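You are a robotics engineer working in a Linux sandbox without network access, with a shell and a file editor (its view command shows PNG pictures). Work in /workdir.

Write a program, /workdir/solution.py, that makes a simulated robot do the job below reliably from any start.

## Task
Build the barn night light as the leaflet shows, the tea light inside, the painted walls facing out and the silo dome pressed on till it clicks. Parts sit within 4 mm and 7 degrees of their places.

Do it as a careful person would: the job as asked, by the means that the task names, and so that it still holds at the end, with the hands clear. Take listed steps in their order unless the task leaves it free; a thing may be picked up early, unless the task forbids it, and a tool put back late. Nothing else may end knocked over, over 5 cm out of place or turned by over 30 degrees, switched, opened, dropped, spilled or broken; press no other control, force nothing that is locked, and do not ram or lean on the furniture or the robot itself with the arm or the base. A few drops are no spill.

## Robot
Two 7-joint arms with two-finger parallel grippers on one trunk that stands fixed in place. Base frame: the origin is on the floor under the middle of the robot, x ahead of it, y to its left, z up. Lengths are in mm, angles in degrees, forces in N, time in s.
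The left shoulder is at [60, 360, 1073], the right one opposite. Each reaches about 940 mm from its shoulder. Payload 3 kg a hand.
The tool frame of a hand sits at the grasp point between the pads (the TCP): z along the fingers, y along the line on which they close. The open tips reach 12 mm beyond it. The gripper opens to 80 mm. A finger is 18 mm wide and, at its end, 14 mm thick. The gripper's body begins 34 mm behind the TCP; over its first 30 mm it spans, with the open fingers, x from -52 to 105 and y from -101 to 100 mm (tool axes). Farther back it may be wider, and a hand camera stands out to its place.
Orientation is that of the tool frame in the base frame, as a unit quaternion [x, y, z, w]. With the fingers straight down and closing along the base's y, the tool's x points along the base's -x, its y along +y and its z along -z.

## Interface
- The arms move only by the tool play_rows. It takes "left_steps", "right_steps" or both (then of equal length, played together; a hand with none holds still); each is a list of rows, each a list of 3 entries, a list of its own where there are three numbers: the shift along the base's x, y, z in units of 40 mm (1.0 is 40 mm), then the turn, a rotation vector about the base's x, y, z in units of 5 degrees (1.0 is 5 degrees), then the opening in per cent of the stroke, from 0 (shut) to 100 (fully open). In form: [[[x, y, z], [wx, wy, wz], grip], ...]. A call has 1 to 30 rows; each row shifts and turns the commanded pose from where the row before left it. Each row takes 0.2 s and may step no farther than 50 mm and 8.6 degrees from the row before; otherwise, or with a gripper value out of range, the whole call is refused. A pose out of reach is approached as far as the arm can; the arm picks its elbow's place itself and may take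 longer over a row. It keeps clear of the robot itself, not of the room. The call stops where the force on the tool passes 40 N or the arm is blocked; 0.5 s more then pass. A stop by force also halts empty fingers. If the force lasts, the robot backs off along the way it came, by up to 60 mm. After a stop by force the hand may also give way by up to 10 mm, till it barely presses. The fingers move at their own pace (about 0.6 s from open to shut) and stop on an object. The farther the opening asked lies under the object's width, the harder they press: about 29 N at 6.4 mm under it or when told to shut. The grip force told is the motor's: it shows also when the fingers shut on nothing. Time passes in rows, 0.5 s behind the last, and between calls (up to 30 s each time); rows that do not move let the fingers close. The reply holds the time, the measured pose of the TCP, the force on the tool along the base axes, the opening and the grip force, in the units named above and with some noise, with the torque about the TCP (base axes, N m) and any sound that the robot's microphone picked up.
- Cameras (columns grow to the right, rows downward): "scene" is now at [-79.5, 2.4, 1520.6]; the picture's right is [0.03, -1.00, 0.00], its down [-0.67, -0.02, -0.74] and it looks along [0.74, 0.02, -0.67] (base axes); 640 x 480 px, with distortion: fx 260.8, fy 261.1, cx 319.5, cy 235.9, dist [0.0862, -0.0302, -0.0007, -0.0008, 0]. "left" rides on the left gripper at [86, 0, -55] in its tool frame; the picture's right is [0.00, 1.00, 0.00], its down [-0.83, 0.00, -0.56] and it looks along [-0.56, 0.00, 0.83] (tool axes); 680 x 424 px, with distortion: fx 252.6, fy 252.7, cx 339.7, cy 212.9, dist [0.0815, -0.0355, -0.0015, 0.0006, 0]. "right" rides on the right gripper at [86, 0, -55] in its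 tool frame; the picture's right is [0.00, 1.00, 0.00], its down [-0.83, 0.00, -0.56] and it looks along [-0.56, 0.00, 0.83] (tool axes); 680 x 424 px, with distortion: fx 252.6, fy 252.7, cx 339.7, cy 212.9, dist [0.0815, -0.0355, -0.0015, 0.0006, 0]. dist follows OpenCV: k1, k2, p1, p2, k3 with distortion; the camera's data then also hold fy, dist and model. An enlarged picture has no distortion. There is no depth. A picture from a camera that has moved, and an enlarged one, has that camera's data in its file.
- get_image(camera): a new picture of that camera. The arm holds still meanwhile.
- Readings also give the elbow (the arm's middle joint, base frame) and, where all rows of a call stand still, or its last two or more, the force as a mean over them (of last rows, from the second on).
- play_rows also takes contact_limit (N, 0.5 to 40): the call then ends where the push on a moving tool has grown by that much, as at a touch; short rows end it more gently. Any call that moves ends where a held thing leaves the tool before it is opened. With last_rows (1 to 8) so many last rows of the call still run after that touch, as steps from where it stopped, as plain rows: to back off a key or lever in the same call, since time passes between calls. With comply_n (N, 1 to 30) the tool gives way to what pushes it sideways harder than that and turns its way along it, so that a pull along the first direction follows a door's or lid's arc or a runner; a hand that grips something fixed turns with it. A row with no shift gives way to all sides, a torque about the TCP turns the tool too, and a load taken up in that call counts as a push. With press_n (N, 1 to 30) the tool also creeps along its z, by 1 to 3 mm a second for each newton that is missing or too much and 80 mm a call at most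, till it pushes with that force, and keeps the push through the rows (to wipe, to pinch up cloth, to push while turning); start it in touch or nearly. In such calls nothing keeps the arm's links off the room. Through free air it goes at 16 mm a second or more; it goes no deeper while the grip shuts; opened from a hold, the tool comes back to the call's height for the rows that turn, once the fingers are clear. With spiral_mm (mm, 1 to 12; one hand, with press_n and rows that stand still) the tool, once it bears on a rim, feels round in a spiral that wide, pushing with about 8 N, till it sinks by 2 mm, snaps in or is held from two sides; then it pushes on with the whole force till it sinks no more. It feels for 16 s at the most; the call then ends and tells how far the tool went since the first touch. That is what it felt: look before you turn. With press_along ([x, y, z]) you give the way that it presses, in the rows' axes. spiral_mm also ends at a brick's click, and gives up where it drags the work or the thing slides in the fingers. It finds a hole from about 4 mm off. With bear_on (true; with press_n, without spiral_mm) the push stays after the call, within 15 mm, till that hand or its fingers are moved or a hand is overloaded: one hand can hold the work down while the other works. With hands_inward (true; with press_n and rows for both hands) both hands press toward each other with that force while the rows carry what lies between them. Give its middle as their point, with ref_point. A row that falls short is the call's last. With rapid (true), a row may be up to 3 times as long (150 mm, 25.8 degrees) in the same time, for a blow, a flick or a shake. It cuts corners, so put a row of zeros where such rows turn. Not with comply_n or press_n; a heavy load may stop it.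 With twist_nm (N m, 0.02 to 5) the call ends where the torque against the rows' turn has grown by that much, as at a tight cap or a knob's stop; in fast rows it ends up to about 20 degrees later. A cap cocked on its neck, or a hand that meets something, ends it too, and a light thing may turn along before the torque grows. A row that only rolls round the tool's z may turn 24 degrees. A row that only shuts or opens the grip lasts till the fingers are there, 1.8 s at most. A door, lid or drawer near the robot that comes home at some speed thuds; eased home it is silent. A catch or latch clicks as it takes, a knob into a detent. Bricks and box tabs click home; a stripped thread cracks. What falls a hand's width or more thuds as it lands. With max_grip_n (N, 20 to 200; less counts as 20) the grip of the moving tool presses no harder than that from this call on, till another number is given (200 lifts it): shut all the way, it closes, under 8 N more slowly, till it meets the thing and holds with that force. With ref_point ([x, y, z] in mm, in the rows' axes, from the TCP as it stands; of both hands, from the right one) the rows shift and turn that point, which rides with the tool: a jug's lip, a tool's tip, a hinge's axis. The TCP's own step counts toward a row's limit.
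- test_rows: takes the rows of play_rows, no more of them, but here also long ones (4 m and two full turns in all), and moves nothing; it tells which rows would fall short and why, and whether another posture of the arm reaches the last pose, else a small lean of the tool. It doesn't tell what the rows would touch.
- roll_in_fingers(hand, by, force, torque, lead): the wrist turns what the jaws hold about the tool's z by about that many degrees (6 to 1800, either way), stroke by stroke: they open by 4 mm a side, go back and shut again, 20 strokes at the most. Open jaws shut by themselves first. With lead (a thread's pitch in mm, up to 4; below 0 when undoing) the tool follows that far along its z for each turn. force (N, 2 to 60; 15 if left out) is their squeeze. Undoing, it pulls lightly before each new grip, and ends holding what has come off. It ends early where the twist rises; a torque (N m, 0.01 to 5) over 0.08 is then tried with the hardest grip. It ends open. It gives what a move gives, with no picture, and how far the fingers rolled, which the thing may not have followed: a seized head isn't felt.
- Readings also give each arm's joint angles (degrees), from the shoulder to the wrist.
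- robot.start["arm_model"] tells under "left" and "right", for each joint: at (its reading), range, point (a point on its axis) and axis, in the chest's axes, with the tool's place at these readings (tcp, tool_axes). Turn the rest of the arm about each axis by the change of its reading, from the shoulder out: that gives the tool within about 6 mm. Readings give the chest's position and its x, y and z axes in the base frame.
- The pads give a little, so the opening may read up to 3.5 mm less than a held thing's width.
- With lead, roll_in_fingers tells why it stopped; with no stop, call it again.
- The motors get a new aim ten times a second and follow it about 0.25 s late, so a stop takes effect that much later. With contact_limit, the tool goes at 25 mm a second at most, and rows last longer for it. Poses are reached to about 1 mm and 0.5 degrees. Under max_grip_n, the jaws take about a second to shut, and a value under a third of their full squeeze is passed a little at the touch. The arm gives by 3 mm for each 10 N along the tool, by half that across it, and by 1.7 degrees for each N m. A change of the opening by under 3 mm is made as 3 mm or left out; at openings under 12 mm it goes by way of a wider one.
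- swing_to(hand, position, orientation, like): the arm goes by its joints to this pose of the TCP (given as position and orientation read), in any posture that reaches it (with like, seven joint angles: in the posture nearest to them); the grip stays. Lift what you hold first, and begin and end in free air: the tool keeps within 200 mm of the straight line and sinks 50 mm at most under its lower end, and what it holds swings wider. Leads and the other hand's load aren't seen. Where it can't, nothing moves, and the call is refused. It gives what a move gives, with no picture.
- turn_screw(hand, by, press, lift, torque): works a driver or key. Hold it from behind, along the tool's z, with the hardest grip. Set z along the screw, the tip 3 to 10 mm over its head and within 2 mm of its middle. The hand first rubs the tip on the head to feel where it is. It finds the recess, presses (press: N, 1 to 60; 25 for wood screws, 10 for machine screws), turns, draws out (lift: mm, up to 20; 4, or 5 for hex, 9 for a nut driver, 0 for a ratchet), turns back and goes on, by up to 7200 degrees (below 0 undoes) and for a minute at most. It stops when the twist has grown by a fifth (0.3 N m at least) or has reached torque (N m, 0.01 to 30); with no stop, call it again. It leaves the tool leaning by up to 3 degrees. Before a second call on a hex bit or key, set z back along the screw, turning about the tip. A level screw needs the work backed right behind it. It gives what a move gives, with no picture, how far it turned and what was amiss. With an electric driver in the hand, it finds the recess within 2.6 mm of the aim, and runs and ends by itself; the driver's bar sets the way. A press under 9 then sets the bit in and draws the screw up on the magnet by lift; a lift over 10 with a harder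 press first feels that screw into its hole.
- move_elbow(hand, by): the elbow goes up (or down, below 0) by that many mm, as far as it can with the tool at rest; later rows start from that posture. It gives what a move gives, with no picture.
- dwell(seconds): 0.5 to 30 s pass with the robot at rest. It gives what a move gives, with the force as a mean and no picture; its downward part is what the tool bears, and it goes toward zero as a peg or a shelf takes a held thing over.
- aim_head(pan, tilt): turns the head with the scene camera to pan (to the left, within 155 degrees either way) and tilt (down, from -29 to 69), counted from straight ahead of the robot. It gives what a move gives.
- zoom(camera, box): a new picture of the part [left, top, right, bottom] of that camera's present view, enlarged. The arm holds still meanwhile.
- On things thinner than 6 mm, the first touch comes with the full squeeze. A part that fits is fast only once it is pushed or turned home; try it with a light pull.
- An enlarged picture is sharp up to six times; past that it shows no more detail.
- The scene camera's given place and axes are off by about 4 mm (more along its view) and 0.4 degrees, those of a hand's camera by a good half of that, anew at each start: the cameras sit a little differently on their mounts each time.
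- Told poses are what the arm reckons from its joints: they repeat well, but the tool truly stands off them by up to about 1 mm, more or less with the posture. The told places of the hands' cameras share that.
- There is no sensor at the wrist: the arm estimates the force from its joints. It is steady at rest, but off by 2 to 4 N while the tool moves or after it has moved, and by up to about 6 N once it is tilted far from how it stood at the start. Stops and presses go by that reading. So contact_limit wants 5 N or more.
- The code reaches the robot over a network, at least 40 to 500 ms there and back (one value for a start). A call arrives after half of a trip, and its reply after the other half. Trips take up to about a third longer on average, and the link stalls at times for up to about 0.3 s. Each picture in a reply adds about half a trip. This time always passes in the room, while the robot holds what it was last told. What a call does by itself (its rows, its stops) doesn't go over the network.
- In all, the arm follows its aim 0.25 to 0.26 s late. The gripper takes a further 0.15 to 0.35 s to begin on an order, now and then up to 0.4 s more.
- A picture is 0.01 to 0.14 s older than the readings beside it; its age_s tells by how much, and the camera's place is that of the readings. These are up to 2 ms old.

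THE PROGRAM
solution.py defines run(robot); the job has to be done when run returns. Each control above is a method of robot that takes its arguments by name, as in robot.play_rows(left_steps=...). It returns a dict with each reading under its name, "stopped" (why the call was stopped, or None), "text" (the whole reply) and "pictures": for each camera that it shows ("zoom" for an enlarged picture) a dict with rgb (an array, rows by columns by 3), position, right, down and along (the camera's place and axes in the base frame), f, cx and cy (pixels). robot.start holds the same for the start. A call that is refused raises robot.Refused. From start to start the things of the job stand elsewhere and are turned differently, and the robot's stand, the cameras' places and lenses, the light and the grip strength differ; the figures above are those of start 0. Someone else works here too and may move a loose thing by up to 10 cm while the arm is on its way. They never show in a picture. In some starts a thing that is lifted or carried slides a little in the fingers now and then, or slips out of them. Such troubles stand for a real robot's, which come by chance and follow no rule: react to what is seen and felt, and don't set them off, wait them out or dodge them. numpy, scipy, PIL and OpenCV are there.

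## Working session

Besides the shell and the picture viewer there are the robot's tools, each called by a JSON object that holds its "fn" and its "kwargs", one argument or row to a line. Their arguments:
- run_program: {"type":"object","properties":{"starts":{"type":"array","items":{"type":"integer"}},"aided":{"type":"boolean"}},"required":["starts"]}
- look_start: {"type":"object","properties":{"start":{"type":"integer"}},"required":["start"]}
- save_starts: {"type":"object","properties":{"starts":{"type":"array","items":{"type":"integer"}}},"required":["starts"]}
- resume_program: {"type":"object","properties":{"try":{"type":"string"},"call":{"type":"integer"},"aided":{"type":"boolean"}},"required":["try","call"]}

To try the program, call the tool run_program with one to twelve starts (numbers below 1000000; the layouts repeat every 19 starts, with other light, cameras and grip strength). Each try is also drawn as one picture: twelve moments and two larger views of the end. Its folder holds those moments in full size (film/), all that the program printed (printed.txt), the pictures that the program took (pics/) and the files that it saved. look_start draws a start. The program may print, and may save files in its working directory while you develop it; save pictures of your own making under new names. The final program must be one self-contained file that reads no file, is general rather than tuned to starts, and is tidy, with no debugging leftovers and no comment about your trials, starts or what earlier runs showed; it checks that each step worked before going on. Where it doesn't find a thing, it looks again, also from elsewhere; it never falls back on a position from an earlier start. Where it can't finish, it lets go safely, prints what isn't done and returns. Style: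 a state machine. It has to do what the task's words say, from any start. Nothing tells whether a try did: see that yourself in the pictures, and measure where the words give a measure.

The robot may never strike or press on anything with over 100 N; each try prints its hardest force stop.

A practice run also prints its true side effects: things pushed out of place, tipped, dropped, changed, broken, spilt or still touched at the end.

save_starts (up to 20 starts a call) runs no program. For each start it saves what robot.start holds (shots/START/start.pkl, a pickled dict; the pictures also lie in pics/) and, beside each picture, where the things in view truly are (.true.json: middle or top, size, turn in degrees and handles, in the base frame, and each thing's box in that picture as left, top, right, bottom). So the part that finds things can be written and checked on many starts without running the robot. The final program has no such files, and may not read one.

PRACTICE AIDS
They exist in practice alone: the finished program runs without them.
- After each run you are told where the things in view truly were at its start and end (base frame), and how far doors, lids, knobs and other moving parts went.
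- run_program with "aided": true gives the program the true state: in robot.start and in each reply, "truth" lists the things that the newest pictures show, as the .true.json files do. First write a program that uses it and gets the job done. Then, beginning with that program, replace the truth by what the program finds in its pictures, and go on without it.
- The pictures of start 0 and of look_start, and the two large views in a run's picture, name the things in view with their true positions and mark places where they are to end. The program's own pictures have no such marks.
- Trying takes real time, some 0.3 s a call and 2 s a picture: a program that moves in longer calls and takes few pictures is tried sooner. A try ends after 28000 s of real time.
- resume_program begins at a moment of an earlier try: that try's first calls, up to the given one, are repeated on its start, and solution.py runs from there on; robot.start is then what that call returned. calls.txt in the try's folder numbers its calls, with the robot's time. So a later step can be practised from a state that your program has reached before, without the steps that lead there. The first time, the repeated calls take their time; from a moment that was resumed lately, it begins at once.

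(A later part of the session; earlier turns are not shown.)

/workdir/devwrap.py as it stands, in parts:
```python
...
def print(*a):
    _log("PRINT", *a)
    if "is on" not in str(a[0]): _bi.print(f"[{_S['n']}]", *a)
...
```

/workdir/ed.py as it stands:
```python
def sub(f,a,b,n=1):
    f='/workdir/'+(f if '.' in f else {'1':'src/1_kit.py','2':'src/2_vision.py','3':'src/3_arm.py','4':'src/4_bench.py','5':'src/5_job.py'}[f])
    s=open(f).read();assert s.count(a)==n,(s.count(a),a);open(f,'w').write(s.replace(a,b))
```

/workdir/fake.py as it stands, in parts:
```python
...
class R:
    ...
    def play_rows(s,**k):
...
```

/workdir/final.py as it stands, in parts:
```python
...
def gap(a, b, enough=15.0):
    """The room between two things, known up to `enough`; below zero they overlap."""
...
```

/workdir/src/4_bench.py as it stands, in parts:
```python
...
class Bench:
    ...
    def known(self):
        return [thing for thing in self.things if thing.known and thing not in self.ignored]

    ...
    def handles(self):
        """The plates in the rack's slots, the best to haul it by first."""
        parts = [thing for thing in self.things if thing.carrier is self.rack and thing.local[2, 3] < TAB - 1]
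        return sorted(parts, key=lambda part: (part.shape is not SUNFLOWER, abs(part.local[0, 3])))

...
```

```bash
cd /workdir; cat tq.py; cat fake.py; cat devwrap.py; cat inject.py; cat build.sh; cat ed.py
```

```text
# locate + make_room reasoning on recorded cases
from cs import *
import multiprocessing as mp
def desc(p):
    g=p.grasp;return f"{p.arm.side[0]} w{g.width:.0f} @{np.round(apply(p.hold,(0,0,3.5))).astype(int)} c{g.cost:.1f}".replace('  ',' ').replace('[ ','[')+(' > '+desc(p.then) if p.then else '')
def one(a):
    n,c,*k=a.split(':');B=bests(n,int(c));i,l=B[int(k[0])] if k else [x for x in B if 'true-err' in x[1]][0]
    b,V,part,step,rec=load(n,i);t0=time.time();it=iter(V*3);part.last_pose=rec['poses'][0]
    b.rest=b.travel=lambda *a,**k:None;b.look=lambda *a:next(it)
    site=np.mean([v.on_level(v.size[None]/2.,755)[0,:2] for v in V],0)
    if not b.locate(part,site): return f'{a} not found {time.time()-t0:.0f}s'
    q=min((q for q in rec['views'][0]['truth'] if part.name.split()[-1] in q['name']),key=lambda q:norm(part.middle()-q['centre']),default=dict(centre=0,tilt=0))
    out=f"{a} {part.name} err {norm(part.middle()-q['centre']):.1f} tilt {angle(part.pose[:3,2],UP):.0f}/{q['tilt']} {time.time()-t0:.0f}s"
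    return reason(b,part,step,out,t0)
def reason(b,part,step,out,t0):
    b.rack_home=flat(b.rack.pose)
    for _ in range(6):
        p=b.route(step)
        if p: out+=' ROUTE '+desc(p);break
        H=b.hindrances(step);out+=' | '+str([t.name for t in H])
        s=next((s for t in H for s in b.asides(t,part,None) if b.route(s)),None)
        if s: out+=f' {s.part.name} to {s.seat[:2,3]}';s.part.local=s.seat;continue
        h=b.freeing_haul(part)
        if not h: out+=' STUCK';break
        out+=f' haul {h.way[-1]-h.way[0]}';on=outside(h.way[0],RACK_SIZE,part.middle()[None,:2])<-3
        if on: part.pose=h.goal@inv(b.rack.pose)@part.pose
        b.rack.pose=h.goal
    return out+f' {time.time()-t0:.0f}s'
if __name__=='__main__':
    with mp.Pool(2) as P:
        for r in P.imap(one,sys.argv[1:],1): print(r,flush=True)
# kinematic stand-in: perfect perception, checks reach and clearance along all rows
import sys,pickle,time,glob
import vt
exec(compile(open('/workdir/final.py').read(),'final.py','exec'))
np.set_printoptions(suppress=True,precision=0,linewidth=200)
class V:
    eye=np.zeros(3)
    def project(s,P): return P[...,:2]
    def shows(s,p): return np.ones(p.shape[:-1],bool)
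    def likeness(s,c): return None
    def sample(s,i,p): return (abs(p[...,1])<650)*1.0
def fit(*a,**k): return Match(1,100,1)
class R:
    class Refused(Exception): pass
    def __init__(s):
        s.start=pickle.load(open('shots/0/start.pkl','rb'));s.P={h:shift(*s.start[h+'_position'])@DOWN for h in('left','right')};s.o={'left':80,'right':80};s.t=0;s.n=0;s.bad={}
    def reply(s):
        r=dict(stopped=None,heard='click');s.n+=1;s.t+=.8
        for h,P in s.P.items(): r.update({h+'_position':P[:3,3],h+'_orientation':Rotation.from_matrix(P[:3,:3]).as_quat(),h+'_opening':s.o[h],h+'_joint angles':[0]*7,h+'_wrist_force':[0,0,0]})
        return r
    def swing_to(s,hand,position,**k): s.P[hand]=shift(*position)@DOWN;return s.reply()
    def play_rows(s,**k):
        h='left' if 'left_steps' in k else 'right';b=s.job.bench;arm=getattr(b,h)
        for d,w,g in k[h+'_steps']:
            assert norm(np.array(d))*40<=50 and norm(np.array(w))*5<=8.6 and 0<=g<=100
            P=turn(*np.array(w)*5)@s.P[h];P[:3,3]=s.P[h][:3,3]+np.array(d)*40;s.P[h]=P;s.t+=.2
            s.o[h]=g*.8 if g else max(s.job.plan.grasp.width,0)
            sp,be,ro,sw=arm.posture(P);nm=s.job.step.part.name if s.job.step else ''
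            if sp<2 or be<8 or abs(ro+45)>160 or sw>140: s.bad[nm,'lim']=np.array([sp,be,ro,*P[:3,3]])
            if norm(np.array(d))*40>7:
                for t in b.known():
                    if not t.rides_on(arm.palm) and gap(make_hand(P,0)[0],t)<1: s.bad[nm,'hit '+t.name]=P[:3,3]
        return s.reply()
def go(name,L,verbose=False):
    r=R();j=r.job=Job(r);b=j.bench;out=[]
    m=dict(board='board',rack='rack',roof='roof',red='red ring',w1='lower white ring',w2='upper white ring',dome='dome',cup='cupola',tea='tea light')
    T={t.name:t for t in b.things}
    for k,n in m.items(): T[n].local=L[k]
    def survey(*a): b.rest();b.front_edge=L['edge'];b.overview=V()
    b.survey=survey;b.look=lambda *a,**k:V();b.calibrated=True
    for st in('pick','drag'):
        def w(st=st,f=getattr(j,st)):
            if st=='drag': out.append(f'HAUL {j.haul.base.name} {j.haul.way[0]}>{j.haul.way[-1]}')
            elif j.step.base is None: out.append(f'aside {j.step.part.name} {j.arm.side[0]} {j.step.seat[:2,3]}')
            elif verbose: out.append(f'{j.step.part.name} {j.arm.side[0]} lean{norm(lean_of(j.plan.grasp.pose)):.0f} tw{twist_of(j.plan.grasp.pose):.0f} z{j.plan.grasp.pose[2,3]:.0f}')
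            if len(out)>45: raise SystemError(out)
            return f()
        setattr(j,st,w)
    global print
    import builtins
    print=lambda *a:out.append(a[0]) if 'is on' not in a[0] else None
    t0=time.time();j.run();print=builtins.print
    print(name,'; '.join(out),r.bad,f'sim {r.t:.0f}s calls {r.n} cpu {time.time()-t0:.0f}',flush=True)
if __name__=='__main__':
    LS=pickle.load(open('data/layouts.pkl','rb'))
    ks=[int(a) for a in sys.argv[1:] if a!='v'] or sorted(LS)
    for k in ks: go(k,LS[k],'v' in sys.argv)


# ======================================================== development logging
import pickle as _pk, time as _time, traceback as _tb, builtins as _bi
np.set_printoptions(suppress=True, precision=2, linewidth=200)
_LOG = open("log.txt", "w"); _FITS = []; _S = dict(n=0, t=0.0, truth=None, pic=0)
def _log(*a): _bi.print(f"[{_S['n']} {_S['t']:.0f}]", *a, file=_LOG, flush=True)
def print(*a):
    _log("PRINT", *a)
    if "is on" not in str(a[0]): _bi.print(f"[{_S['n']}]", *a)
class _Rec:
    def __init__(s, r): s._r = r; s.start = r.start; s.Refused = r.Refused
    def __getattr__(s, name):
        def call(**k):
            r = getattr(s._r, name)(**k); _S['n'] += 1; _S['t'] = r.get('time', _S['t'])
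            if r.get('truth'): _S['truth'] = r['truth']
            if name == 'zoom':
                _S['pic'] = _S['n']; _log('zoom', k['camera'], k['box']); return r
            h = k.get('hand') or ('left' if 'left_steps' in k else 'right')
            odd = {a: b for a, b in r.items() if not a.startswith(('left', 'right', 'time', 'chest', 'head', 'text', 'pict', 'truth', 'stopped'))}
            if odd: _log('  odd', odd)
            rows = k.get(h + '_steps'); d = np.sum([x[0] for x in rows], 0) * 40 if rows else ''
            extra = [l for l in r['text'].split('\n') if l and not l.startswith(('left_', 'right_', 'time', 'chest', 'head')) and 'joints allow' not in l]
            _log(name[:5], h[0], len(rows or []), d, k.get('contact_limit', ''), '->', r[h + '_position'], 'F', r[h + '_wrist_force'], 'o', r[h + '_opening'], 'q', np.round(r[h + '_joint angles']).astype(int), ' | '.join(extra)[:260])
            _watch(r, h)
            return r
        return call
_W = {}
def _watch(r, h):
    job = _S.get('job')
    if not job or not r.get('truth'): return
    arm = getattr(job.bench, h)
    T = shift(*r[h + '_position']); T[:3, :3] = Rotation.from_quat(r[h + '_orientation']).as_matrix()
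    for t in job.bench.things:
        if t.carrier is not arm.palm:
            if t.carrier is None or t.carrier.shape is not PALM: _W.pop(t.name, None)
            continue
        c = [q for q in r['truth'] if t.name.split()[-1] in q['name']]
        if not c: continue
        m = apply(T @ t.local, t.shape.middle); q = min(c, key=lambda q: norm(m - q['centre'])); loc = apply(inv(T), q['centre'])
        if t.name not in _W:
            if norm(m - q['centre']) > 30: continue
            _W[t.name] = apply(t.local, t.shape.middle)
        if norm(loc - _W[t.name]) > 2.6 and norm(_W[t.name]) < 90:
            _log('  SLIP', t.name, 'tool-frame', loc - _W[t.name], 'at', q['centre'], 'tilt', q['tilt'], 'yaw', q['yaw']); _W[t.name] = loc
_fit0 = fit
_init0 = View.__init__
def _init(self, *a):
    _init0(self, *a); self.pic = _S['pic']
View.__init__ = _init
def _rec(v, thing, **k):
    idx = {id(t): i for i, t in enumerate(v.things)}
    job = _S.get('job')
    if job: idx.update({id(job.bench.left.palm): len(v.things) - 6, id(job.bench.right.palm): len(v.things) - 3})
    return dict(pic=v.pic, camera=v.camera, f=v.focal, c=v.centre, colour=np.array(v.table_colour), thing=idx.get(id(thing)), truth=_S['truth'],
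                state=[(idx.get(id(t.carrier)), t.local) for t in v.things], **k)
def _err(thing, within=12):
    err = ''
    for t in _S['truth'] or []:
        d = thing.middle() - t['centre']
        if norm(d) < within and thing.name.split()[-1] in t['name']: err = f"true-err {d} {wrap(2 * (yaw_of(thing.pose) - t['yaw'])) / 2:.1f} tilt {t['tilt']}"
    return err
def fit(views, thing, spread, reach, about=None, **k):
    if _S.get('quiet'): return _fit0(views, thing, spread, reach, about, **k)
    rec = _rec(views[0], thing, spread=spread, reach=reach, about=about)
    if len(views) > 1: rec['views'] = [_rec(v, thing) for v in views]
    before = thing.pose; frame = before if about is None else about
    m = _fit0(views, thing, spread, reach, about, **k)
    if (reach == 2.2 and m.share + m.least < 0.95) or (reach == 12 and m.share < 0.45): return m
    _FITS.append(rec)
    _log(f"  fit#{len(_FITS) - 1}", thing.name, f"{m.share:.2f}/{m.count}/{m.least:.2f}", six_of(inv(frame) @ thing.pose @ inv(before) @ frame), '@', thing.pose[:3, 3], f"{yaw_of(thing.pose):.1f}", _err(thing))
    return m
def _desc(p):
    g = p.grasp; return f"{p.arm.side[0]} w{g.width:.0f} @{np.round(apply(p.hold, (0, 0, 3.5))).astype(int)} z{np.round(p.hold[:3, 2], 1)} c{g.cost:.1f}" + (' > ' + _desc(p.then) if p.then else '')
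_best0 = best_fit
def best_fit(views, thing, poses):
    rec = _rec(views[0], thing, poses=poses); rec['views'] = [_rec(v, thing) for v in views]; _FITS.append(rec)
    _S['quiet'] = True; r = _best0(views, thing, poses)
    p = thing.pose; m = _fit0(views, thing, (0,) * 6, 1); thing.pose = p; _S['quiet'] = False
    tr = [(t['centre'], t['tilt']) for t in _S['truth'] or [] if thing.name.split()[-1] in t['name']]
    _log(f"  best#{len(_FITS) - 1}", thing.name, r, f"{m.share:.2f}/{m.count}", '@', thing.middle(), 'tilt %.0f' % angle(p[:3, 2], UP), _err(thing) or tr, 'off', six_of(inv(poses[0]) @ p) if len(poses) == 15 else '')
    return r
def _wrap(name):
    f = getattr(Job, name)
    def g(self):
        t0 = _time.process_time(); _log('==', name, self.step.part.name if self.step else '')
        if name in ('pick',): _log('  plan', self.arm.side, six_of(self.plan.grasp.pose @ DOWN), self.plan.first, self.plan.last)
        if name in ('pick', 'hand_over') and self.plan.then: _log('  route', _desc(self.plan))
        if name == 'drag': _log('  haul', self.haul.base.name, self.haul.way[0], self.haul.way[-1])
        r = f(self)
        if name == 'insert' and self.way_back and abs(self.sag()) > 1.5: _log('  SAG %.1f' % self.sag())
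        if _time.process_time() - t0 > 3: _log('  cpu %.1f' % (_time.process_time() - t0))
        return r
    setattr(Job, name, g)
_names = list(vars(Job))
for _n in _names[_names.index('survey'):_names.index('finish') + 1]: _wrap(_n)
def run(robot):
    t0 = _time.time()
    try: _S['job'] = Job(_Rec(robot)); _S['job'].run()
    except Exception: _log(_tb.format_exc()); _bi.print(_tb.format_exc()[-900:])
    _pk.dump(_FITS, open('fits.pkl', 'wb')); _log('real', _time.time() - t0, 'cpu', _time.process_time())


def run(robot, SHARE=0.5, ONLY=None):
    t0 = _time.time()
    rng = np.random.RandomState(int(abs(robot.start['left_position'][0]) * 100 + abs(robot.start['right_position'][1]) * 10) + SEED)
    job = _S['job'] = Job(_Rec(robot)); b = job.bench
    doomed = {s.part.name for s in b.steps if rng.rand() < SHARES.get(s.part.name.split()[-1], SHARE)}
    carry0 = Job.carry
    def carry(self):
        part, arm = self.step.part, self.arm
        if part.name not in doomed or self.step is not self.todo[0]: return carry0(self)
        doomed.discard(part.name); w = self.plan.grasp.width
        way = (self.step.goal[:3, 3] - part.pose[:3, 3]) * (1, 1, 0)
        far = rng.rand() < 0.55; h = 115 if far else rng.uniform(30, 115)
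        d = unit(way) * rng.uniform(0, 1) ** 2 * min(norm(way), 260) * far + np.r_[rng.randn(2) * 3.5, 0]
        arm.move((raised(arm.pose, h), FAST))
        if norm(d) > 25: arm.move((shift(*d - 20 * unit(d)) @ arm.pose, FAST)); d = 20 * unit(d)
        arm.read(self.robot.play_rows(**{arm.side + '_steps': [[(d / 120).tolist(), [0, 0, 0], (w + 3) / .8]] * 4}))
        arm.aim = arm.pose; arm.set_grip(0)
        raise Trouble('INJECT ' + part.name)
    Job.carry = carry
    gone = set(); missing0 = b.missing
    b.missing = lambda: [t for t in missing0() if t.name not in gone]
    try:
        while True:
            job.run()
            if not job.todo: break
            name = job.todo[0].part.name; _bi.print('FAILED', name); gone.add(name)
            if job.todo[0].part.astray: job.todo[0].part.lose()
            names = [s.part.name for s in b.steps]; i = names.index(name)
            if i == 1 or len(gone) > 4: break
            out = {name} | set(names[max(i, 5):8] if i in (2, 5, 6) else names[i:12] if 8 <= i < 12 else [])
            job.todo = [s for s in job.todo if s.part.name not in out]; job.troubles = job.detours = 0
            if not job.todo: break
    except Exception: _log(_tb.format_exc()); _bi.print(_tb.format_exc()[-900:])
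    _pk.dump(_FITS, open('fits.pkl', 'wb')); _log('real', _time.time() - t0, 'cpu', _time.process_time())
SEED = 0; SHARES = {}
#!/bin/bash
cd /workdir; cat src/[1-9]_*.py > final.py
if [ "$1" = final ]; then cp final.py solution.py; else cat final.py devwrap.py > solution.py; fi
python -c "import ast;ast.parse(open('solution.py').read())"; wc -l final.py
def sub(f,a,b,n=1):
    f='/workdir/'+(f if '.' in f else {'1':'src/1_kit.py','2':'src/2_vision.py','3':'src/3_arm.py','4':'src/4_bench.py','5':'src/5_job.py'}[f])
    s=open(f).read();assert s.count(a)==n,(s.count(a),a);open(f,'w').write(s.replace(a,b))
```

```bash
cd /workdir; export OMP_NUM_THREADS=1; cat > /tmp/e.py <<'E'
from ed import sub
sub('4','''        near = sorted((t for t in self.known()[2:] if t.carrier in (None, self.rack) and t is not step.part
                       and gap(t, step.part, 130) < 130), key=lambda t: gap(t, step.part, 130))
        self.ignored''','''        gaps = {t: gap(t, step.part, 130) for t in self.known()[2:] if t.carrier in (None, self.rack)}
        near = sorted((t for t in gaps if t is not step.part and gaps[t] < 130),
                      key=lambda t: (t.carrier is self.rack and t not in self.handles(), gaps[t]))
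        self.ignored''')
sub('4','''                if min(gap(stand, other, 24) for other in others) >= 24]''','''                if min(gap(stand, other, 24) for other in others) >= 24
                and gap(stand, wanted, 300) > gap(thing, wanted, 300) + 10]''')
E
PYTHONPATH=/workdir python /tmp/e.py; ./build.sh; cat tr2.py; (time python fake.py 0 3 7) 2>&1 | tail -20
```

```text
1956 final.py
from tl import *
from tq import reason
R={r[0]:r for r in pickle.load(open('data/tl_all.pkl','rb'))}
def one(i):
    b,V,part,q,step=bench(i);t0=time.time()
    for t,l in zip(b.things,R[i][4]): t.local=l
    part.astray=True;k=b.steps.index(step)
    for t in b.loose():
        if t is not part: t.local=None
    b.board.local=shift(660,b.rack.pose[1,3]-320,762)@turn(z=-95)
    for s in b.steps[:k]: s.part.carrier,s.part.local=s.base,s.seat
    return reason(b,part,step,f'{i} {part.name}',t0)
if __name__=='__main__':
    with mp.Pool(2) as P:
        for r in P.imap(one,[int(a) for a in sys.argv[1:]],1): print(r,flush=True)
0 HAUL rack [730. 338. -98.]>[722. 362. -98.]; HAUL board [ 803.   -0. -101.]>[ 788.   25. -104.]; aside cupola r [ 628. -396.]; HAUL board [ 788.   25. -104.]>[660.  65. -98.]; All parts are on. {} sim 948s calls 361 cpu 11
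3 HAUL rack [790. 377. -66.]>[714. 401. -66.]; aside cupola r [ 616. -420.]; HAUL board [776.  23. -97.]>[652.  55. -98.]; HAUL rack [714. 401. -66.]>[782. 401. -66.]; All parts are on. {} sim 938s calls 362 cpu 10
7 HAUL rack [736. 287. -99.]>[728. 311. -99.]; aside cupola r [ 556. -204.]; HAUL board [813. -54. -99.]>[ 767.  -15. -112.]; aside cupola r [ 556. -456.]; HAUL board [ 767.  -15. -112.]>[ 628.   20. -100.]; All parts are on. {} sim 987s calls 380 cpu 11

real	0m32.857s
user	0m32.361s
sys	0m0.293s
```

```bash
cd /workdir; export OMP_NUM_THREADS=1; ./build.sh final; cat tl.py; cp data/tl_all.pkl data/tl_all_old.pkl; nohup python tl.py > /tmp/tl.out 2>&1 &
```

```text
1956 final.py
# test locate on the drop samples
from dd import *
import multiprocessing as mp,time
cv2.setNumThreads(1)
S=samples()
class RB:
    start=pickle.load(open('shots/0/start.pkl','rb'))
def bench(i):
    s=S[i];V,part=views(s);q=truth(s,V,part);b=Bench(RB());b.front_edge=[0,545]
    for t,u in zip(b.things,V[0].things):
        t.local=u.local;t.carrier=u.carrier and b.things[V[0].things.index(u.carrier)]
    part=b.things[V[0].things.index(part)]
    for v in V: v.things=b.things+v.things[-6:]
    step=[x for x in b.steps if x.part is part][0]
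    part.last_pose=shift(*s['site'][:2],850)@turn(z=yaw_of(b.rack.pose))
    return b,V,part,q,step
def one(i):
    b,V,part,q,step=bench(i);t0=time.time();it=iter(V*3)
    b.rest=b.travel=lambda *a,**k:None;b.look=lambda *a:next(it)
    ok=b.locate(part,S[i]['site'][:2]);t1=time.time()
    if not ok: return i,None,f"{i} {part.name} not found",False
    P=part.pose;m=fit(V,part,(.01,)*6,1);part.pose=P
    e=norm(part.middle()-q['centre']) if q else np.nan;tilt=angle(P[:3,2],UP)
    return i,P,f"{i} {part.name} sh{m.share:.2f}/{m.count} err {e:.1f} tilt {tilt:.0f}/{q['tilt'] if q else '?'} d{norm((part.middle()-S[i]['site'])[:2]):.0f} low {part.corners()[:,2].min():.1f} t{t1-t0:.0f}",(q is not None and e<2.3 and abs(tilt-q['tilt'])<3) and m.share>.65,[t.local for t in b.things]
if __name__=='__main__':
    I=[int(a) for a in sys.argv[1:] if a.isdigit()] or range(len(S))
    with mp.Pool(2) as P: R=P.map(one,I,1)
    for r in R:
        if not r[3] or 'v' in sys.argv: print(r[2])
    print(sum(r[3] for r in R),'of',len(R));pickle.dump(R,open('data/tl.pkl' if len(I)<50 else 'data/tl_all.pkl','wb'))
```

{"fn": "run_program", "kwargs": {
  "starts": [31,33]
}}

```text
start 31: the program ran to its end; ended at 1101 s after 523 calls; force stops 0; side effects: none; picture: runs/024_start31/film.png
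truly, at the start (base frame, mm): barn base board middle [788.0, 106.0, 801.0], turned -79.0 degrees; barn gable middle [884.0, 525.0, 802.0], turned -87.0 degrees; barn gable middle [891.0, 397.0, 802.0], turned -87.0 degrees; barn side wall middle [814.0, 521.0, 780.0], turned -87.0 degrees; barn side wall middle [821.0, 393.0, 780.0], turned -87.0 degrees; plywood pine middle [742.0, 553.0, 791.0], turned -87.0 degrees; plywood pine middle [753.0, 353.0, 791.0], turned -87.0 degrees; plywood sunflower middle [746.0, 485.0, 782.0], turned -87.0 degrees; plywood sunflower middle [749.0, 421.0, 782.0], turned -87.0 degrees; picket fence middle [678.0, 532.0, 772.0], turned -87.0 degrees; picket fence middle [687.0, 368.0, 772.0], turned -87.0 degrees; battery tea light middle [625.0, 65.0, 757.0], turned -119.0 degrees; barn roof middle [886.0, -157.0, 777.0], turned -44.0 degrees; cupola middle [628.0, 138.0, 754.0], turned -85.0 degrees; heart finial middle [682.0, 450.0, 768.0], turned -87.0 degrees; silo ring middle [652.0, -20.0, 755.0], turned -64.0 degrees
truly, at the end (base frame, mm): barn base board middle [692.0, 127.0, 801.0], turned -90.0 degrees; barn gable middle [758.0, 162.0, 806.0], turned 90.0 degrees; barn gable middle [670.0, 162.0, 806.0], turned -90.0 degrees; barn side wall middle [714.0, 207.0, 784.0], turned 180.0 degrees; barn side wall middle [714.0, 118.0, 784.0], turned 0.0 degrees; plywood pine middle [750.0, 256.0, 795.0], turned -90.0 degrees; plywood pine middle [750.0, -6.0, 795.0], turned -90.0 degrees; plywood sunflower middle [680.0, 253.0, 786.0], turned -90.0 degrees; plywood sunflower middle [678.0, 0.0, 786.0], turned -90.0 degrees; picket fence middle [626.0, 53.0, 776.0], turned -89.0 degrees; picket fence middle [626.0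, 243.0, 776.0], turned -90.0 degrees; battery tea light middle [715.0, 162.0, 775.0], turned -120.0 degrees; barn roof middle [714.0, 162.0, 848.0], turned -90.0 degrees; cupola middle [715.0, 162.0, 890.0], turned -90.0 degrees; heart finial middle [715.0, 162.0, 914.0], turned -90.0 degrees; silo ring middle [723.0, 50.0, 837.0], turned -49.0 degrees
The tea light is on.
The front gable is on.
The back gable is on.
The left wall is on.
The right wall is on.
The roof is on.
The cupola is on.
The heart is on.
The lower white ring is on.
The red ring is on.
The upper white ring is on.
The dome is on.
The left sunflower is on.
The right sunflower is on.
The right pine is on.
The left pine is on.
The left fence is on.
The right fence is on.
All parts are on.

start 33: the program ran to its end; ended at 637 s after 239 calls; force stops 0; side effects: barn lamp broken; picture: runs/024_start33/film.png
truly, at the start (base frame, mm): barn base board middle [814.0, 88.0, 801.0], turned -78.0 degrees; barn gable middle [883.0, 491.0, 802.0], turned -82.0 degrees; barn gable middle [900.0, 365.0, 802.0], turned -82.0 degrees; barn side wall middle [813.0, 482.0, 780.0], turned -82.0 degrees; barn side wall middle [831.0, 355.0, 780.0], turned -82.0 degrees; plywood pine middle [739.0, 508.0, 791.0], turned -82.0 degrees; plywood pine middle [766.0, 310.0, 791.0], turned -82.0 degrees; plywood sunflower middle [748.0, 441.0, 782.0], turned -82.0 degrees; plywood sunflower middle [757.0, 377.0, 782.0], turned -82.0 degrees; picket fence middle [677.0, 482.0, 772.0], turned -82.0 degrees; picket fence middle [699.0, 319.0, 772.0], turned -82.0 degrees; battery tea light middle [629.0, 28.0, 757.0], turned -72.0 degrees; barn roof middle [882.0, -186.0, 777.0], turned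 -90.0 degrees; cupola middle [611.0, 105.0, 754.0], turned -90.0 degrees; heart finial middle [688.0, 400.0, 768.0], turned -82.0 degrees; silo ring middle [668.0, -111.0, 755.0], turned -99.0 degrees
truly, at the end (base frame, mm): barn base board middle [814.0, 88.0, 801.0], turned -78.0 degrees; barn gable middle [883.0, 491.0, 802.0], turned -82.0 degrees; barn gable middle [900.0, 365.0, 802.0], turned -82.0 degrees; barn side wall middle [813.0, 482.0, 780.0], turned -82.0 degrees; barn side wall middle [831.0, 355.0, 780.0], turned -82.0 degrees; plywood pine middle [739.0, 508.0, 791.0], turned -82.0 degrees; plywood pine middle [766.0, 310.0, 791.0], turned -82.0 degrees; plywood sunflower middle [748.0, 441.0, 782.0], turned -82.0 degrees; plywood sunflower middle [757.0, 377.0, 782.0], turned -82.0 degrees; picket fence middle [677.0, 482.0, 772.0], turned -82.0 degrees; picket fence middle [699.0, 319.0, 772.0], turned -82.0 degrees; battery tea light middle [600.0, -37.0, 757.0], turned -72.0 degrees; barn roof middle [882.0, -186.0, 777.0], turned -90.0 degrees; cupola middle [611.0, 105.0, 754.0], turned -90.0 degrees; heart finial middle [688.0, 400.0, 768.0], turned -82.0 degrees; silo ring middle [668.0, -111.0, 755.0], turned -99.0 degrees
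Trouble: the tea light is not where it was
Trouble: the fingers missed the tea light
Trouble: the fingers missed the tea light
Trouble: the fingers missed the tea light
Trouble: the fingers missed the tea light
Trouble: cannot find the tea light
Not done: tea light, front gable, back gable, left wall, right wall, roof, cupola, heart, lower white ring, red ring, upper white ring, dome, left sunflower, right sunflower, right pine, left pine, left fence, right fence
```

```bash
cd /workdir; ls runs/024_start33 runs/024_start33/pics | head -120 | tr '\n' ' '; sed -n 30,80p runs/024_start33/calls.txt | cut -c1-200; cat /tmp/tl.out
```

```text
runs/024_start33: calls.txt film film.png pics printed.txt solution.py  runs/024_start33/pics: 000_left.json 000_left.png 000_right.json 000_right.png 000_scene.json 000_scene.png 005_zoom.json 005_zoom.png 008_zoom.json 008_zoom.png 010_zoom.json 010_zoom.png 013_zoom.json 013_zoom.png 015_zoom.json 015_zoom.png 021_zoom.json 021_zoom.png 023_zoom.json 023_zoom.png 026_zoom.json 026_zoom.png 028_zoom.json 028_zoom.png 033_zoom.json 033_zoom.png 037_zoom.json 037_zoom.png 043_zoom.json 043_zoom.png 047_zoom.json 047_zoom.png 049_zoom.json 049_zoom.png 063_zoom.json 063_zoom.png 066_zoom.json 066_zoom.png 070_zoom.json 070_zoom.png 073_zoom.json 073_zoom.png 077_zoom.json 077_zoom.png 079_zoom.json 079_zoom.png 091_zoom.json 091_zoom.png 094_zoom.json 094_zoom.png 097_zoom.json 097_zoom.png 101_zoom.json 101_zoom.png 105_zoom.json 105_zoom.png 107_zoom.json 107_zoom.png 119_zoom.json 119_zoom.png 121_zoom.json 121_zoom.png 125_zoom.json 125_zoom.png 128_zoom.json 128_zoom.png 132_zoom.json 132_zoom.png 134_zoom.json 134_zoom.png 145_zoom.json 145_zoom.png 148_zoom.json 148_zoom.png 151_zoom.json 151_zoom.png 154_zoom.json 154_zoom.png 159_zoom.json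 159_zoom.png 162_zoom.json 162_zoom.png 166_zoom.json 166_zoom.png 171_zoom.json 171_zoom.png 174_zoom.json 174_zoom.png 177_zoom.json 177_zoom.png 181_zoom.json 181_zoom.png 183_zoom.json 183_zoom.png 185_zoom.json 185_zoom.png 190_zoom.json 190_zoom.png 192_zoom.json 192_zoom.png 195_zoom.json 195_zoom.png 201_zoom.json 201_zoom.png 203_zoom.json 203_zoom.png 207_zoom.json 207_zoom.png 212_zoom.json 212_zoom.png 215_zoom.json 30 66.8 s play_rows
31 71.9 s play_rows
32 72.8 s swing_to
33 73.9 s aim_head
34 74.1 s zoom
35 81.5 s play_rows
36 83.6 s play_rows
37 83.8 s zoom
38 85.6 s play_rows
39 85.8 s zoom
40 89.2 s play_rows
41 90.7 s play_rows
42 92.5 s play_rows
43 93.8 s play_rows
44 96.3 s play_rows
45 98.2 s play_rows
46 99.3 s move_elbow
47 104.4 s play_rows
48 105.6 s swing_to
49 106.8 s aim_head
50 107.0 s zoom
51 112.8 s play_rows
52 112.9 s zoom
53 114.3 s move_elbow
54 118.8 s play_rows
55 119.0 s zoom
56 120.4 s move_elbow
57 124.1 s play_rows
58 124.3 s zoom
59 134.3 s play_rows
60 136.4 s play_rows
61 136.6 s zoom
62 138.4 s play_rows
63 138.7 s zoom
64 142.3 s play_rows
65 143.8 s play_rows
66 145.7 s play_rows
67 147.2 s play_rows
68 149.5 s play_rows
69 151.4 s play_rows
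70 156.5 s play_rows
71 157.4 s swing_to
72 158.6 s aim_head
73 158.8 s zoom
74 164.5 s play_rows
75 164.7 s zoom
76 166.0 s move_elbow
77 170.5 s play_rows
78 170.7 s zoom
79 172.2 s move_elbow
80 175.9 s play_rows
6 lower white ring sh1.00/372 err nan tilt 0/? d10 low 740.0 t6
7 red ring sh0.84/439 err nan tilt 90/? d48 low 740.0 t6
18 red ring sh0.99/343 err nan tilt 0/? d4 low 740.0 t11
19 upper white ring sh0.95/426 err nan tilt 0/? d118 low 740.0 t7
20 dome sh0.94/345 err nan tilt 163/? d11 low 740.0 t7
26 left fence not found
30 lower white ring sh0.95/373 err nan tilt 0/? d7 low 740.0 t6
31 red ring sh0.95/342 err nan tilt 0/? d15 low 740.0 t6
32 upper white ring sh0.95/429 err 128.0 tilt 0/0 d126 low 740.0 t10
33 dome not found
39 left fence not found
51 lower white ring sh0.96/449 err nan tilt 0/? d16 low 762.0 t7
52 red ring sh0.95/350 err nan tilt 0/? d43 low 740.0 t6
53 upper white ring sh0.90/448 err 121.0 tilt 0/0 d122 low 740.0 t6
54 dome sh0.96/240 err nan tilt 0/? d11 low 740.0 t9
64 lower white ring sh0.98/375 err nan tilt 0/? d5 low 740.0 t6
65 red ring sh0.95/431 err nan tilt 90/? d64 low 740.0 t6
66 upper white ring sh0.92/432 err 0.7 tilt 0/180 d41 low 762.0 t6
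67 dome sh0.98/321 err nan tilt 163/? d28 low 740.0 t7
78 red ring sh0.98/339 err nan tilt 0/? d5 low 740.0 t6
79 upper white ring sh0.88/461 err nan tilt 90/? d75 low 740.0 t8
80 dome sh0.99/244 err nan tilt 4/? d27 low 740.0 t10
90 lower white ring sh0.91/445 err nan tilt 0/? d15 low 762.0 t8
91 red ring sh0.98/334 err nan tilt 0/? d25 low 740.0 t5
93 dome sh0.99/240 err nan tilt 0/? d19 low 740.0 t6
69 of 94
```

View /workdir/runs/024_start33/film.png

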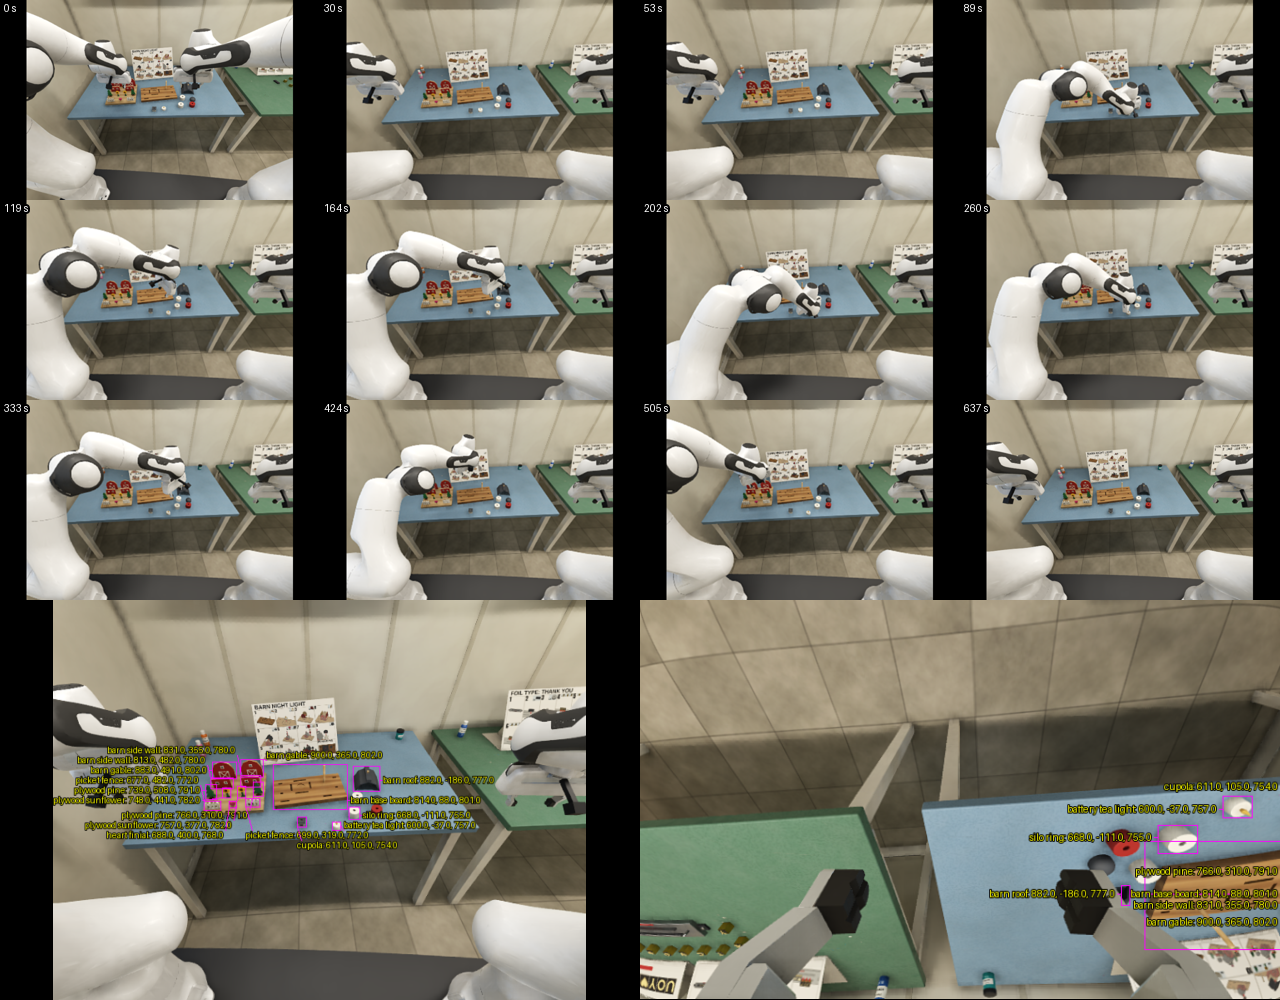

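```bash
cd /workdir; cat mont.py pic.py | head -40; sed -n 1,30p runs/024_start33/calls.txt | tr '\n' ';'; python - <<'E'
from PIL import Image
import glob
fs=['runs/024_start33/pics/%03d_zoom.png'%i for i in (33,43,37,47,49,77)]
W=Image.new('RGB',(1360,1330))
for k,f in enumerate(fs):
    W.paste(Image.open(f),(680*(k%2),[0,480,905][k//2]))
W.save('m.png')
E
```

```text
import sys,cv2,numpy as np
def mont(files,out,cols=2,w=None):
    ims=[cv2.imread(f) if isinstance(f,str) else f for f in files]
    if w: ims=[cv2.resize(i,(w,int(i.shape[0]*w/i.shape[1])),interpolation=cv2.INTER_AREA) for i in ims]
    H=max(i.shape[0] for i in ims);W=max(i.shape[1] for i in ims)
    rows=(len(ims)+cols-1)//cols
    m=np.zeros((rows*H,cols*W,3),np.uint8)
    for k,i in enumerate(ims):
        m[k//cols*H:k//cols*H+i.shape[0],k%cols*W:k%cols*W+i.shape[1]]=i
    cv2.imwrite(out,m)
if __name__=='__main__':
    mont(sys.argv[3:],'m.png',int(sys.argv[1]),int(sys.argv[2]) or None)
# pic.py RUN_START:call ... -> m.png with the zoom picture at or after that call
import sys,glob,cv2,numpy as np
from dev import show
ims=[]
for a in sys.argv[1:]:
    n,c=a.split(':');d=(glob.glob('/workdir/keep/%03d_start%s'%(int(n.split('_')[0]),n.split('_')[1]))+glob.glob('/workdir/runs/%03d_start%s'%(int(n.split('_')[0]),n.split('_')[1])))[0]
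    zs=[int(l[1:].split()[0]) for l in open(d+'/log.txt') if '] zoom ' in l];i=min(i for i,z in enumerate(zs) if z>=int(c))
    im=cv2.imread(sorted(glob.glob(d+'/pics/*_zoom.png'),key=lambda f:int(f.split('/')[-1].split('_')[0]))[i])[:,:,::-1]
    s=min(680/im.shape[1],424/im.shape[0]);im=cv2.resize(im,None,fx=s,fy=s);o=np.zeros((424,680,3),np.uint8);o[:im.shape[0],:im.shape[1]]=im[:424,:680];ims.append(o);print(zs[i])
show(ims,2)
1 1.7 s swing_to;2 4.0 s swing_to;3 5.2 s aim_head;4 5.4 s zoom;5 14.4 s play_rows;6 14.6 s zoom;7 17.9 s play_rows;8 18.1 s zoom;9 21.4 s play_rows;10 21.6 s zoom;11 24.9 s play_rows;12 25.1 s zoom;13 30.1 s play_rows;14 31.3 s swing_to;15 36.4 s play_rows;16 36.5 s zoom;17 39.9 s play_rows;18 40.1 s zoom;19 43.4 s play_rows;20 43.6 s zoom;21 46.9 s play_rows;22 47.1 s zoom;23 52.8 s play_rows;24 54.0 s swing_to;25 55.2 s aim_head;26 55.4 s zoom;27 62.5 s play_rows;28 64.6 s play_rows;29 64.8 s zoom;30 66.8 s play_rows;
```

View /workdir/m.png

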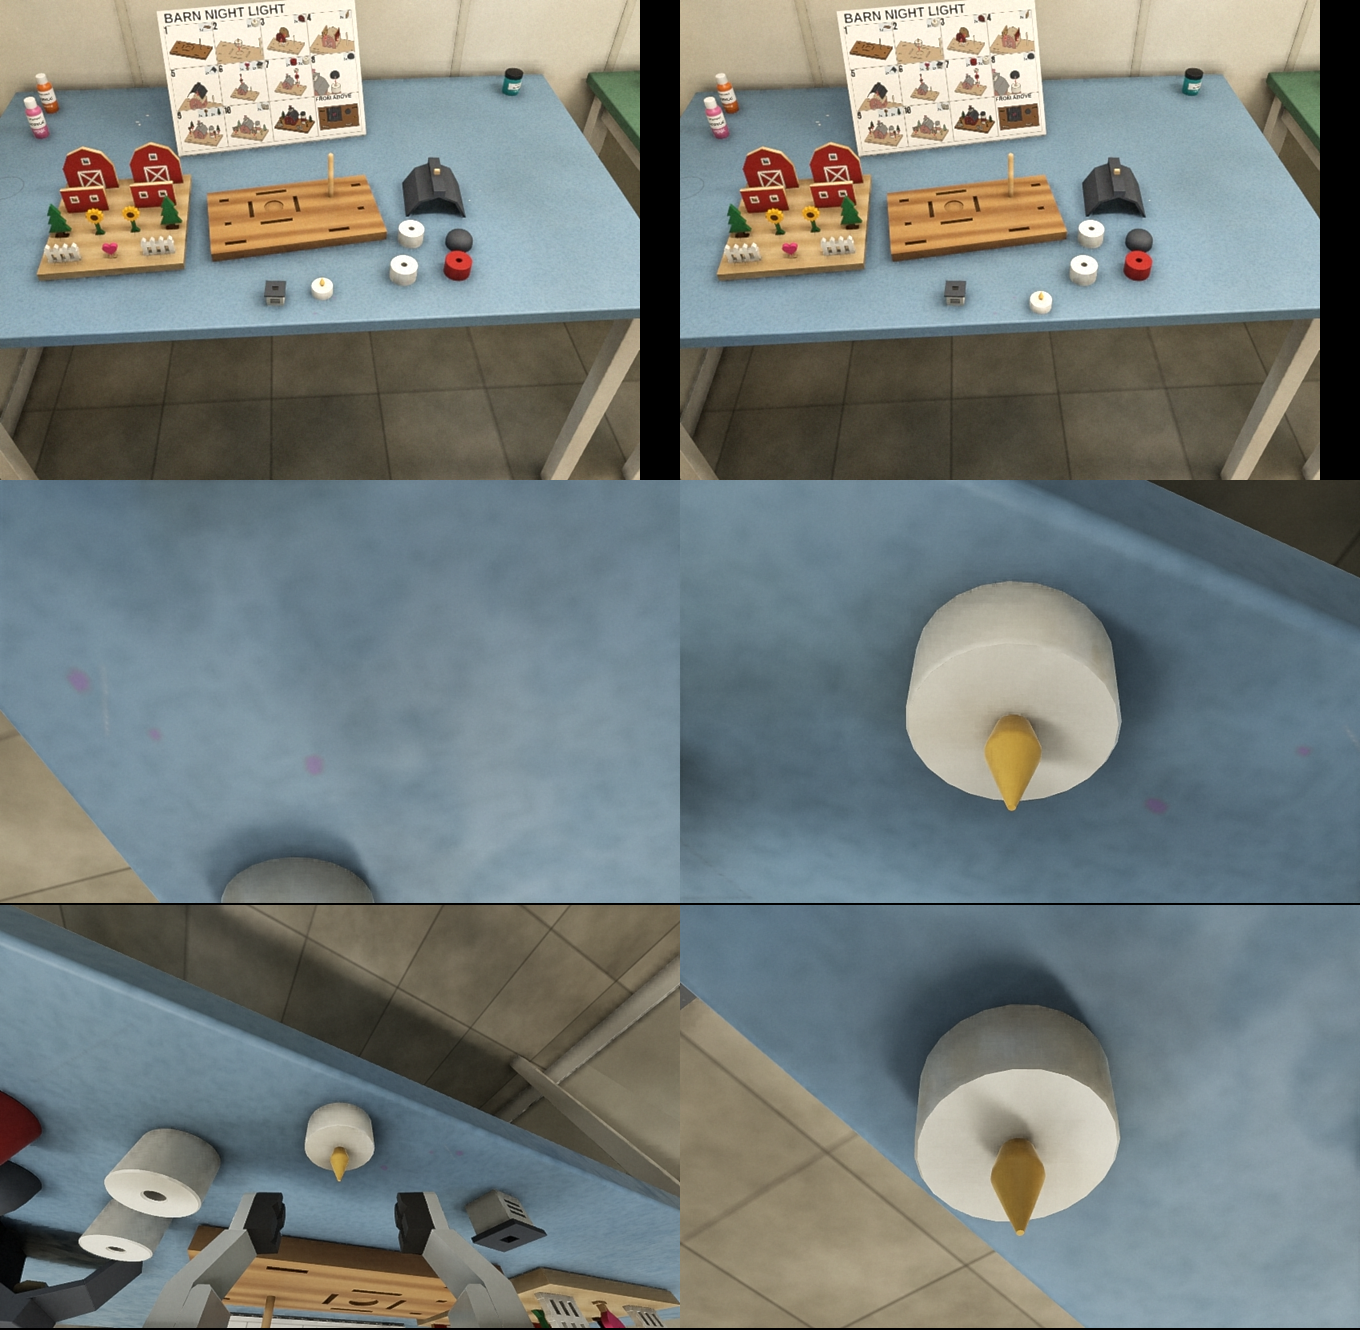

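```bash
cd /workdir; for d in keep/0*_start* runs/023*; do [ -f $d/log.txt ] && echo -n "$(basename $d) " && awk '/== pick tea/{f=1} f&&/play_ . 2 \[0\. 0\. 0\.\]/{print; exit}' $d/log.txt | sed 's/.* o \([0-9.]*\) .*/\1/' | tr '\n' ';'; done; echo; grep -n "max_grip" src*/* exp.py exlib.py | head; cat > solution.py <<'E'
def run(robot):
    print(robot.start['left_position'], robot.start['left_opening'])
    z=[[[0,0,0],[0,0,0],0]]*2
    for n in (20,25,30,35,40,200):
        r=robot.play_rows(left_steps=z,max_grip_n=n); print(n,r['time'],r['left_opening'],r['left_grasp_force'],r['stopped'],r.get('heard'))
        r=robot.dwell(seconds=2); print('  ',r['left_opening'],r['left_grasp_force'],r.get('heard'))
    print(r['text'][:100])
E
```

```text
015_start19 015_start4 017_start10 017_start19 017_start4 017_start7 018_start10 018_start11 018_start19 018_start2 018_start3 018_start6 018_start7 018_start9 019_start1 019_start10 019_start11 019_start12 019_start13 019_start14 019_start2 019_start5 019_start7 019_start8 020_start20 020_start21 020_start22 020_start24 020_start25 020_start26 020_start30 020_start32 021_start15 021_start16 021_start17 021_start18 022_start0 023_start0 023_start1 023_start11 023_start12 023_start13 023_start2 023_start3 023_start5 023_start6 023_start7 023_start8 023_start9 023_start0 023_start1 023_start11 023_start12 023_start13 023_start2 023_start3 023_start5 023_start6 023_start7 023_start8 023_start9 
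```

{"fn": "resume_program", "kwargs": {
  "try": "024_start33",
  "call": 41
}}

```text
start 33: the program ran to its end; ended at 114 s after 12 calls; force stops 0; side effects: barn lamp is still touched; picture: runs/025_start33/film.png
truly, at the start (base frame, mm): barn base board middle [814.0, 88.0, 801.0], turned -78.0 degrees; barn gable middle [883.0, 491.0, 802.0], turned -82.0 degrees; barn gable middle [900.0, 365.0, 802.0], turned -82.0 degrees; barn side wall middle [813.0, 482.0, 780.0], turned -82.0 degrees; barn side wall middle [831.0, 355.0, 780.0], turned -82.0 degrees; plywood pine middle [739.0, 508.0, 791.0], turned -82.0 degrees; plywood pine middle [766.0, 310.0, 791.0], turned -82.0 degrees; plywood sunflower middle [748.0, 441.0, 782.0], turned -82.0 degrees; plywood sunflower middle [757.0, 377.0, 782.0], turned -82.0 degrees; picket fence middle [677.0, 482.0, 772.0], turned -82.0 degrees; picket fence middle [699.0, 319.0, 772.0], turned -82.0 degrees; battery tea light middle [629.0, 28.0, 757.0], turned -72.0 degrees; barn roof middle [882.0, -186.0, 777.0], turned -90.0 degrees; cupola middle [611.0, 105.0, 754.0], turned -90.0 degrees; heart finial middle [688.0, 400.0, 768.0], turned -82.0 degrees; silo ring middle [668.0, -111.0, 755.0], turned -99.0 degrees
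truly, at the end (base frame, mm): barn base board middle [814.0, 88.0, 801.0], turned -78.0 degrees; barn gable middle [883.0, 491.0, 802.0], turned -82.0 degrees; barn gable middle [900.0, 365.0, 802.0], turned -82.0 degrees; barn side wall middle [813.0, 482.0, 780.0], turned -82.0 degrees; barn side wall middle [831.0, 355.0, 780.0], turned -82.0 degrees; plywood pine middle [739.0, 508.0, 791.0], turned -82.0 degrees; plywood pine middle [766.0, 310.0, 791.0], turned -82.0 degrees; plywood sunflower middle [748.0, 441.0, 782.0], turned -82.0 degrees; plywood sunflower middle [757.0, 377.0, 782.0], turned -82.0 degrees; picket fence middle [677.0, 482.0, 772.0], turned -82.0 degrees; picket fence middle [699.0, 319.0, 772.0], turned -82.0 degrees; battery tea light middle [599.0, -37.0, 757.0], turned -73.0 degrees; barn roof middle [882.0, -186.0, 777.0], turned -90.0 degrees; cupola middle [611.0, 105.0, 754.0], turned -90.0 degrees; heart finial middle [688.0, 400.0, 768.0], turned -82.0 degrees; silo ring middle [668.0, -111.0, 755.0], turned -99.0 degrees
[599.1, -36.2, 759.8] 48.0
20 92.8 34.3 20.9 None None
   34.3 21.1 None
25 96.6 34.2 24.6 None None
   34.2 25.0 None
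30 100.3 34.2 25.3 None None
   34.2 25.5 None
35 104.1 33.4 30.8 None None
   33.4 31.3 None
40 107.9 31.9 35.9 None None
   31.9 35.8 None
200 111.6 31.9 36.5 None None
   31.9 36.0 None
time: 114.3
left_position: [599.0, -36.2, 759.7]
left_orientation: [-0.258, 0.965, 0.012, 0.05]
left
```

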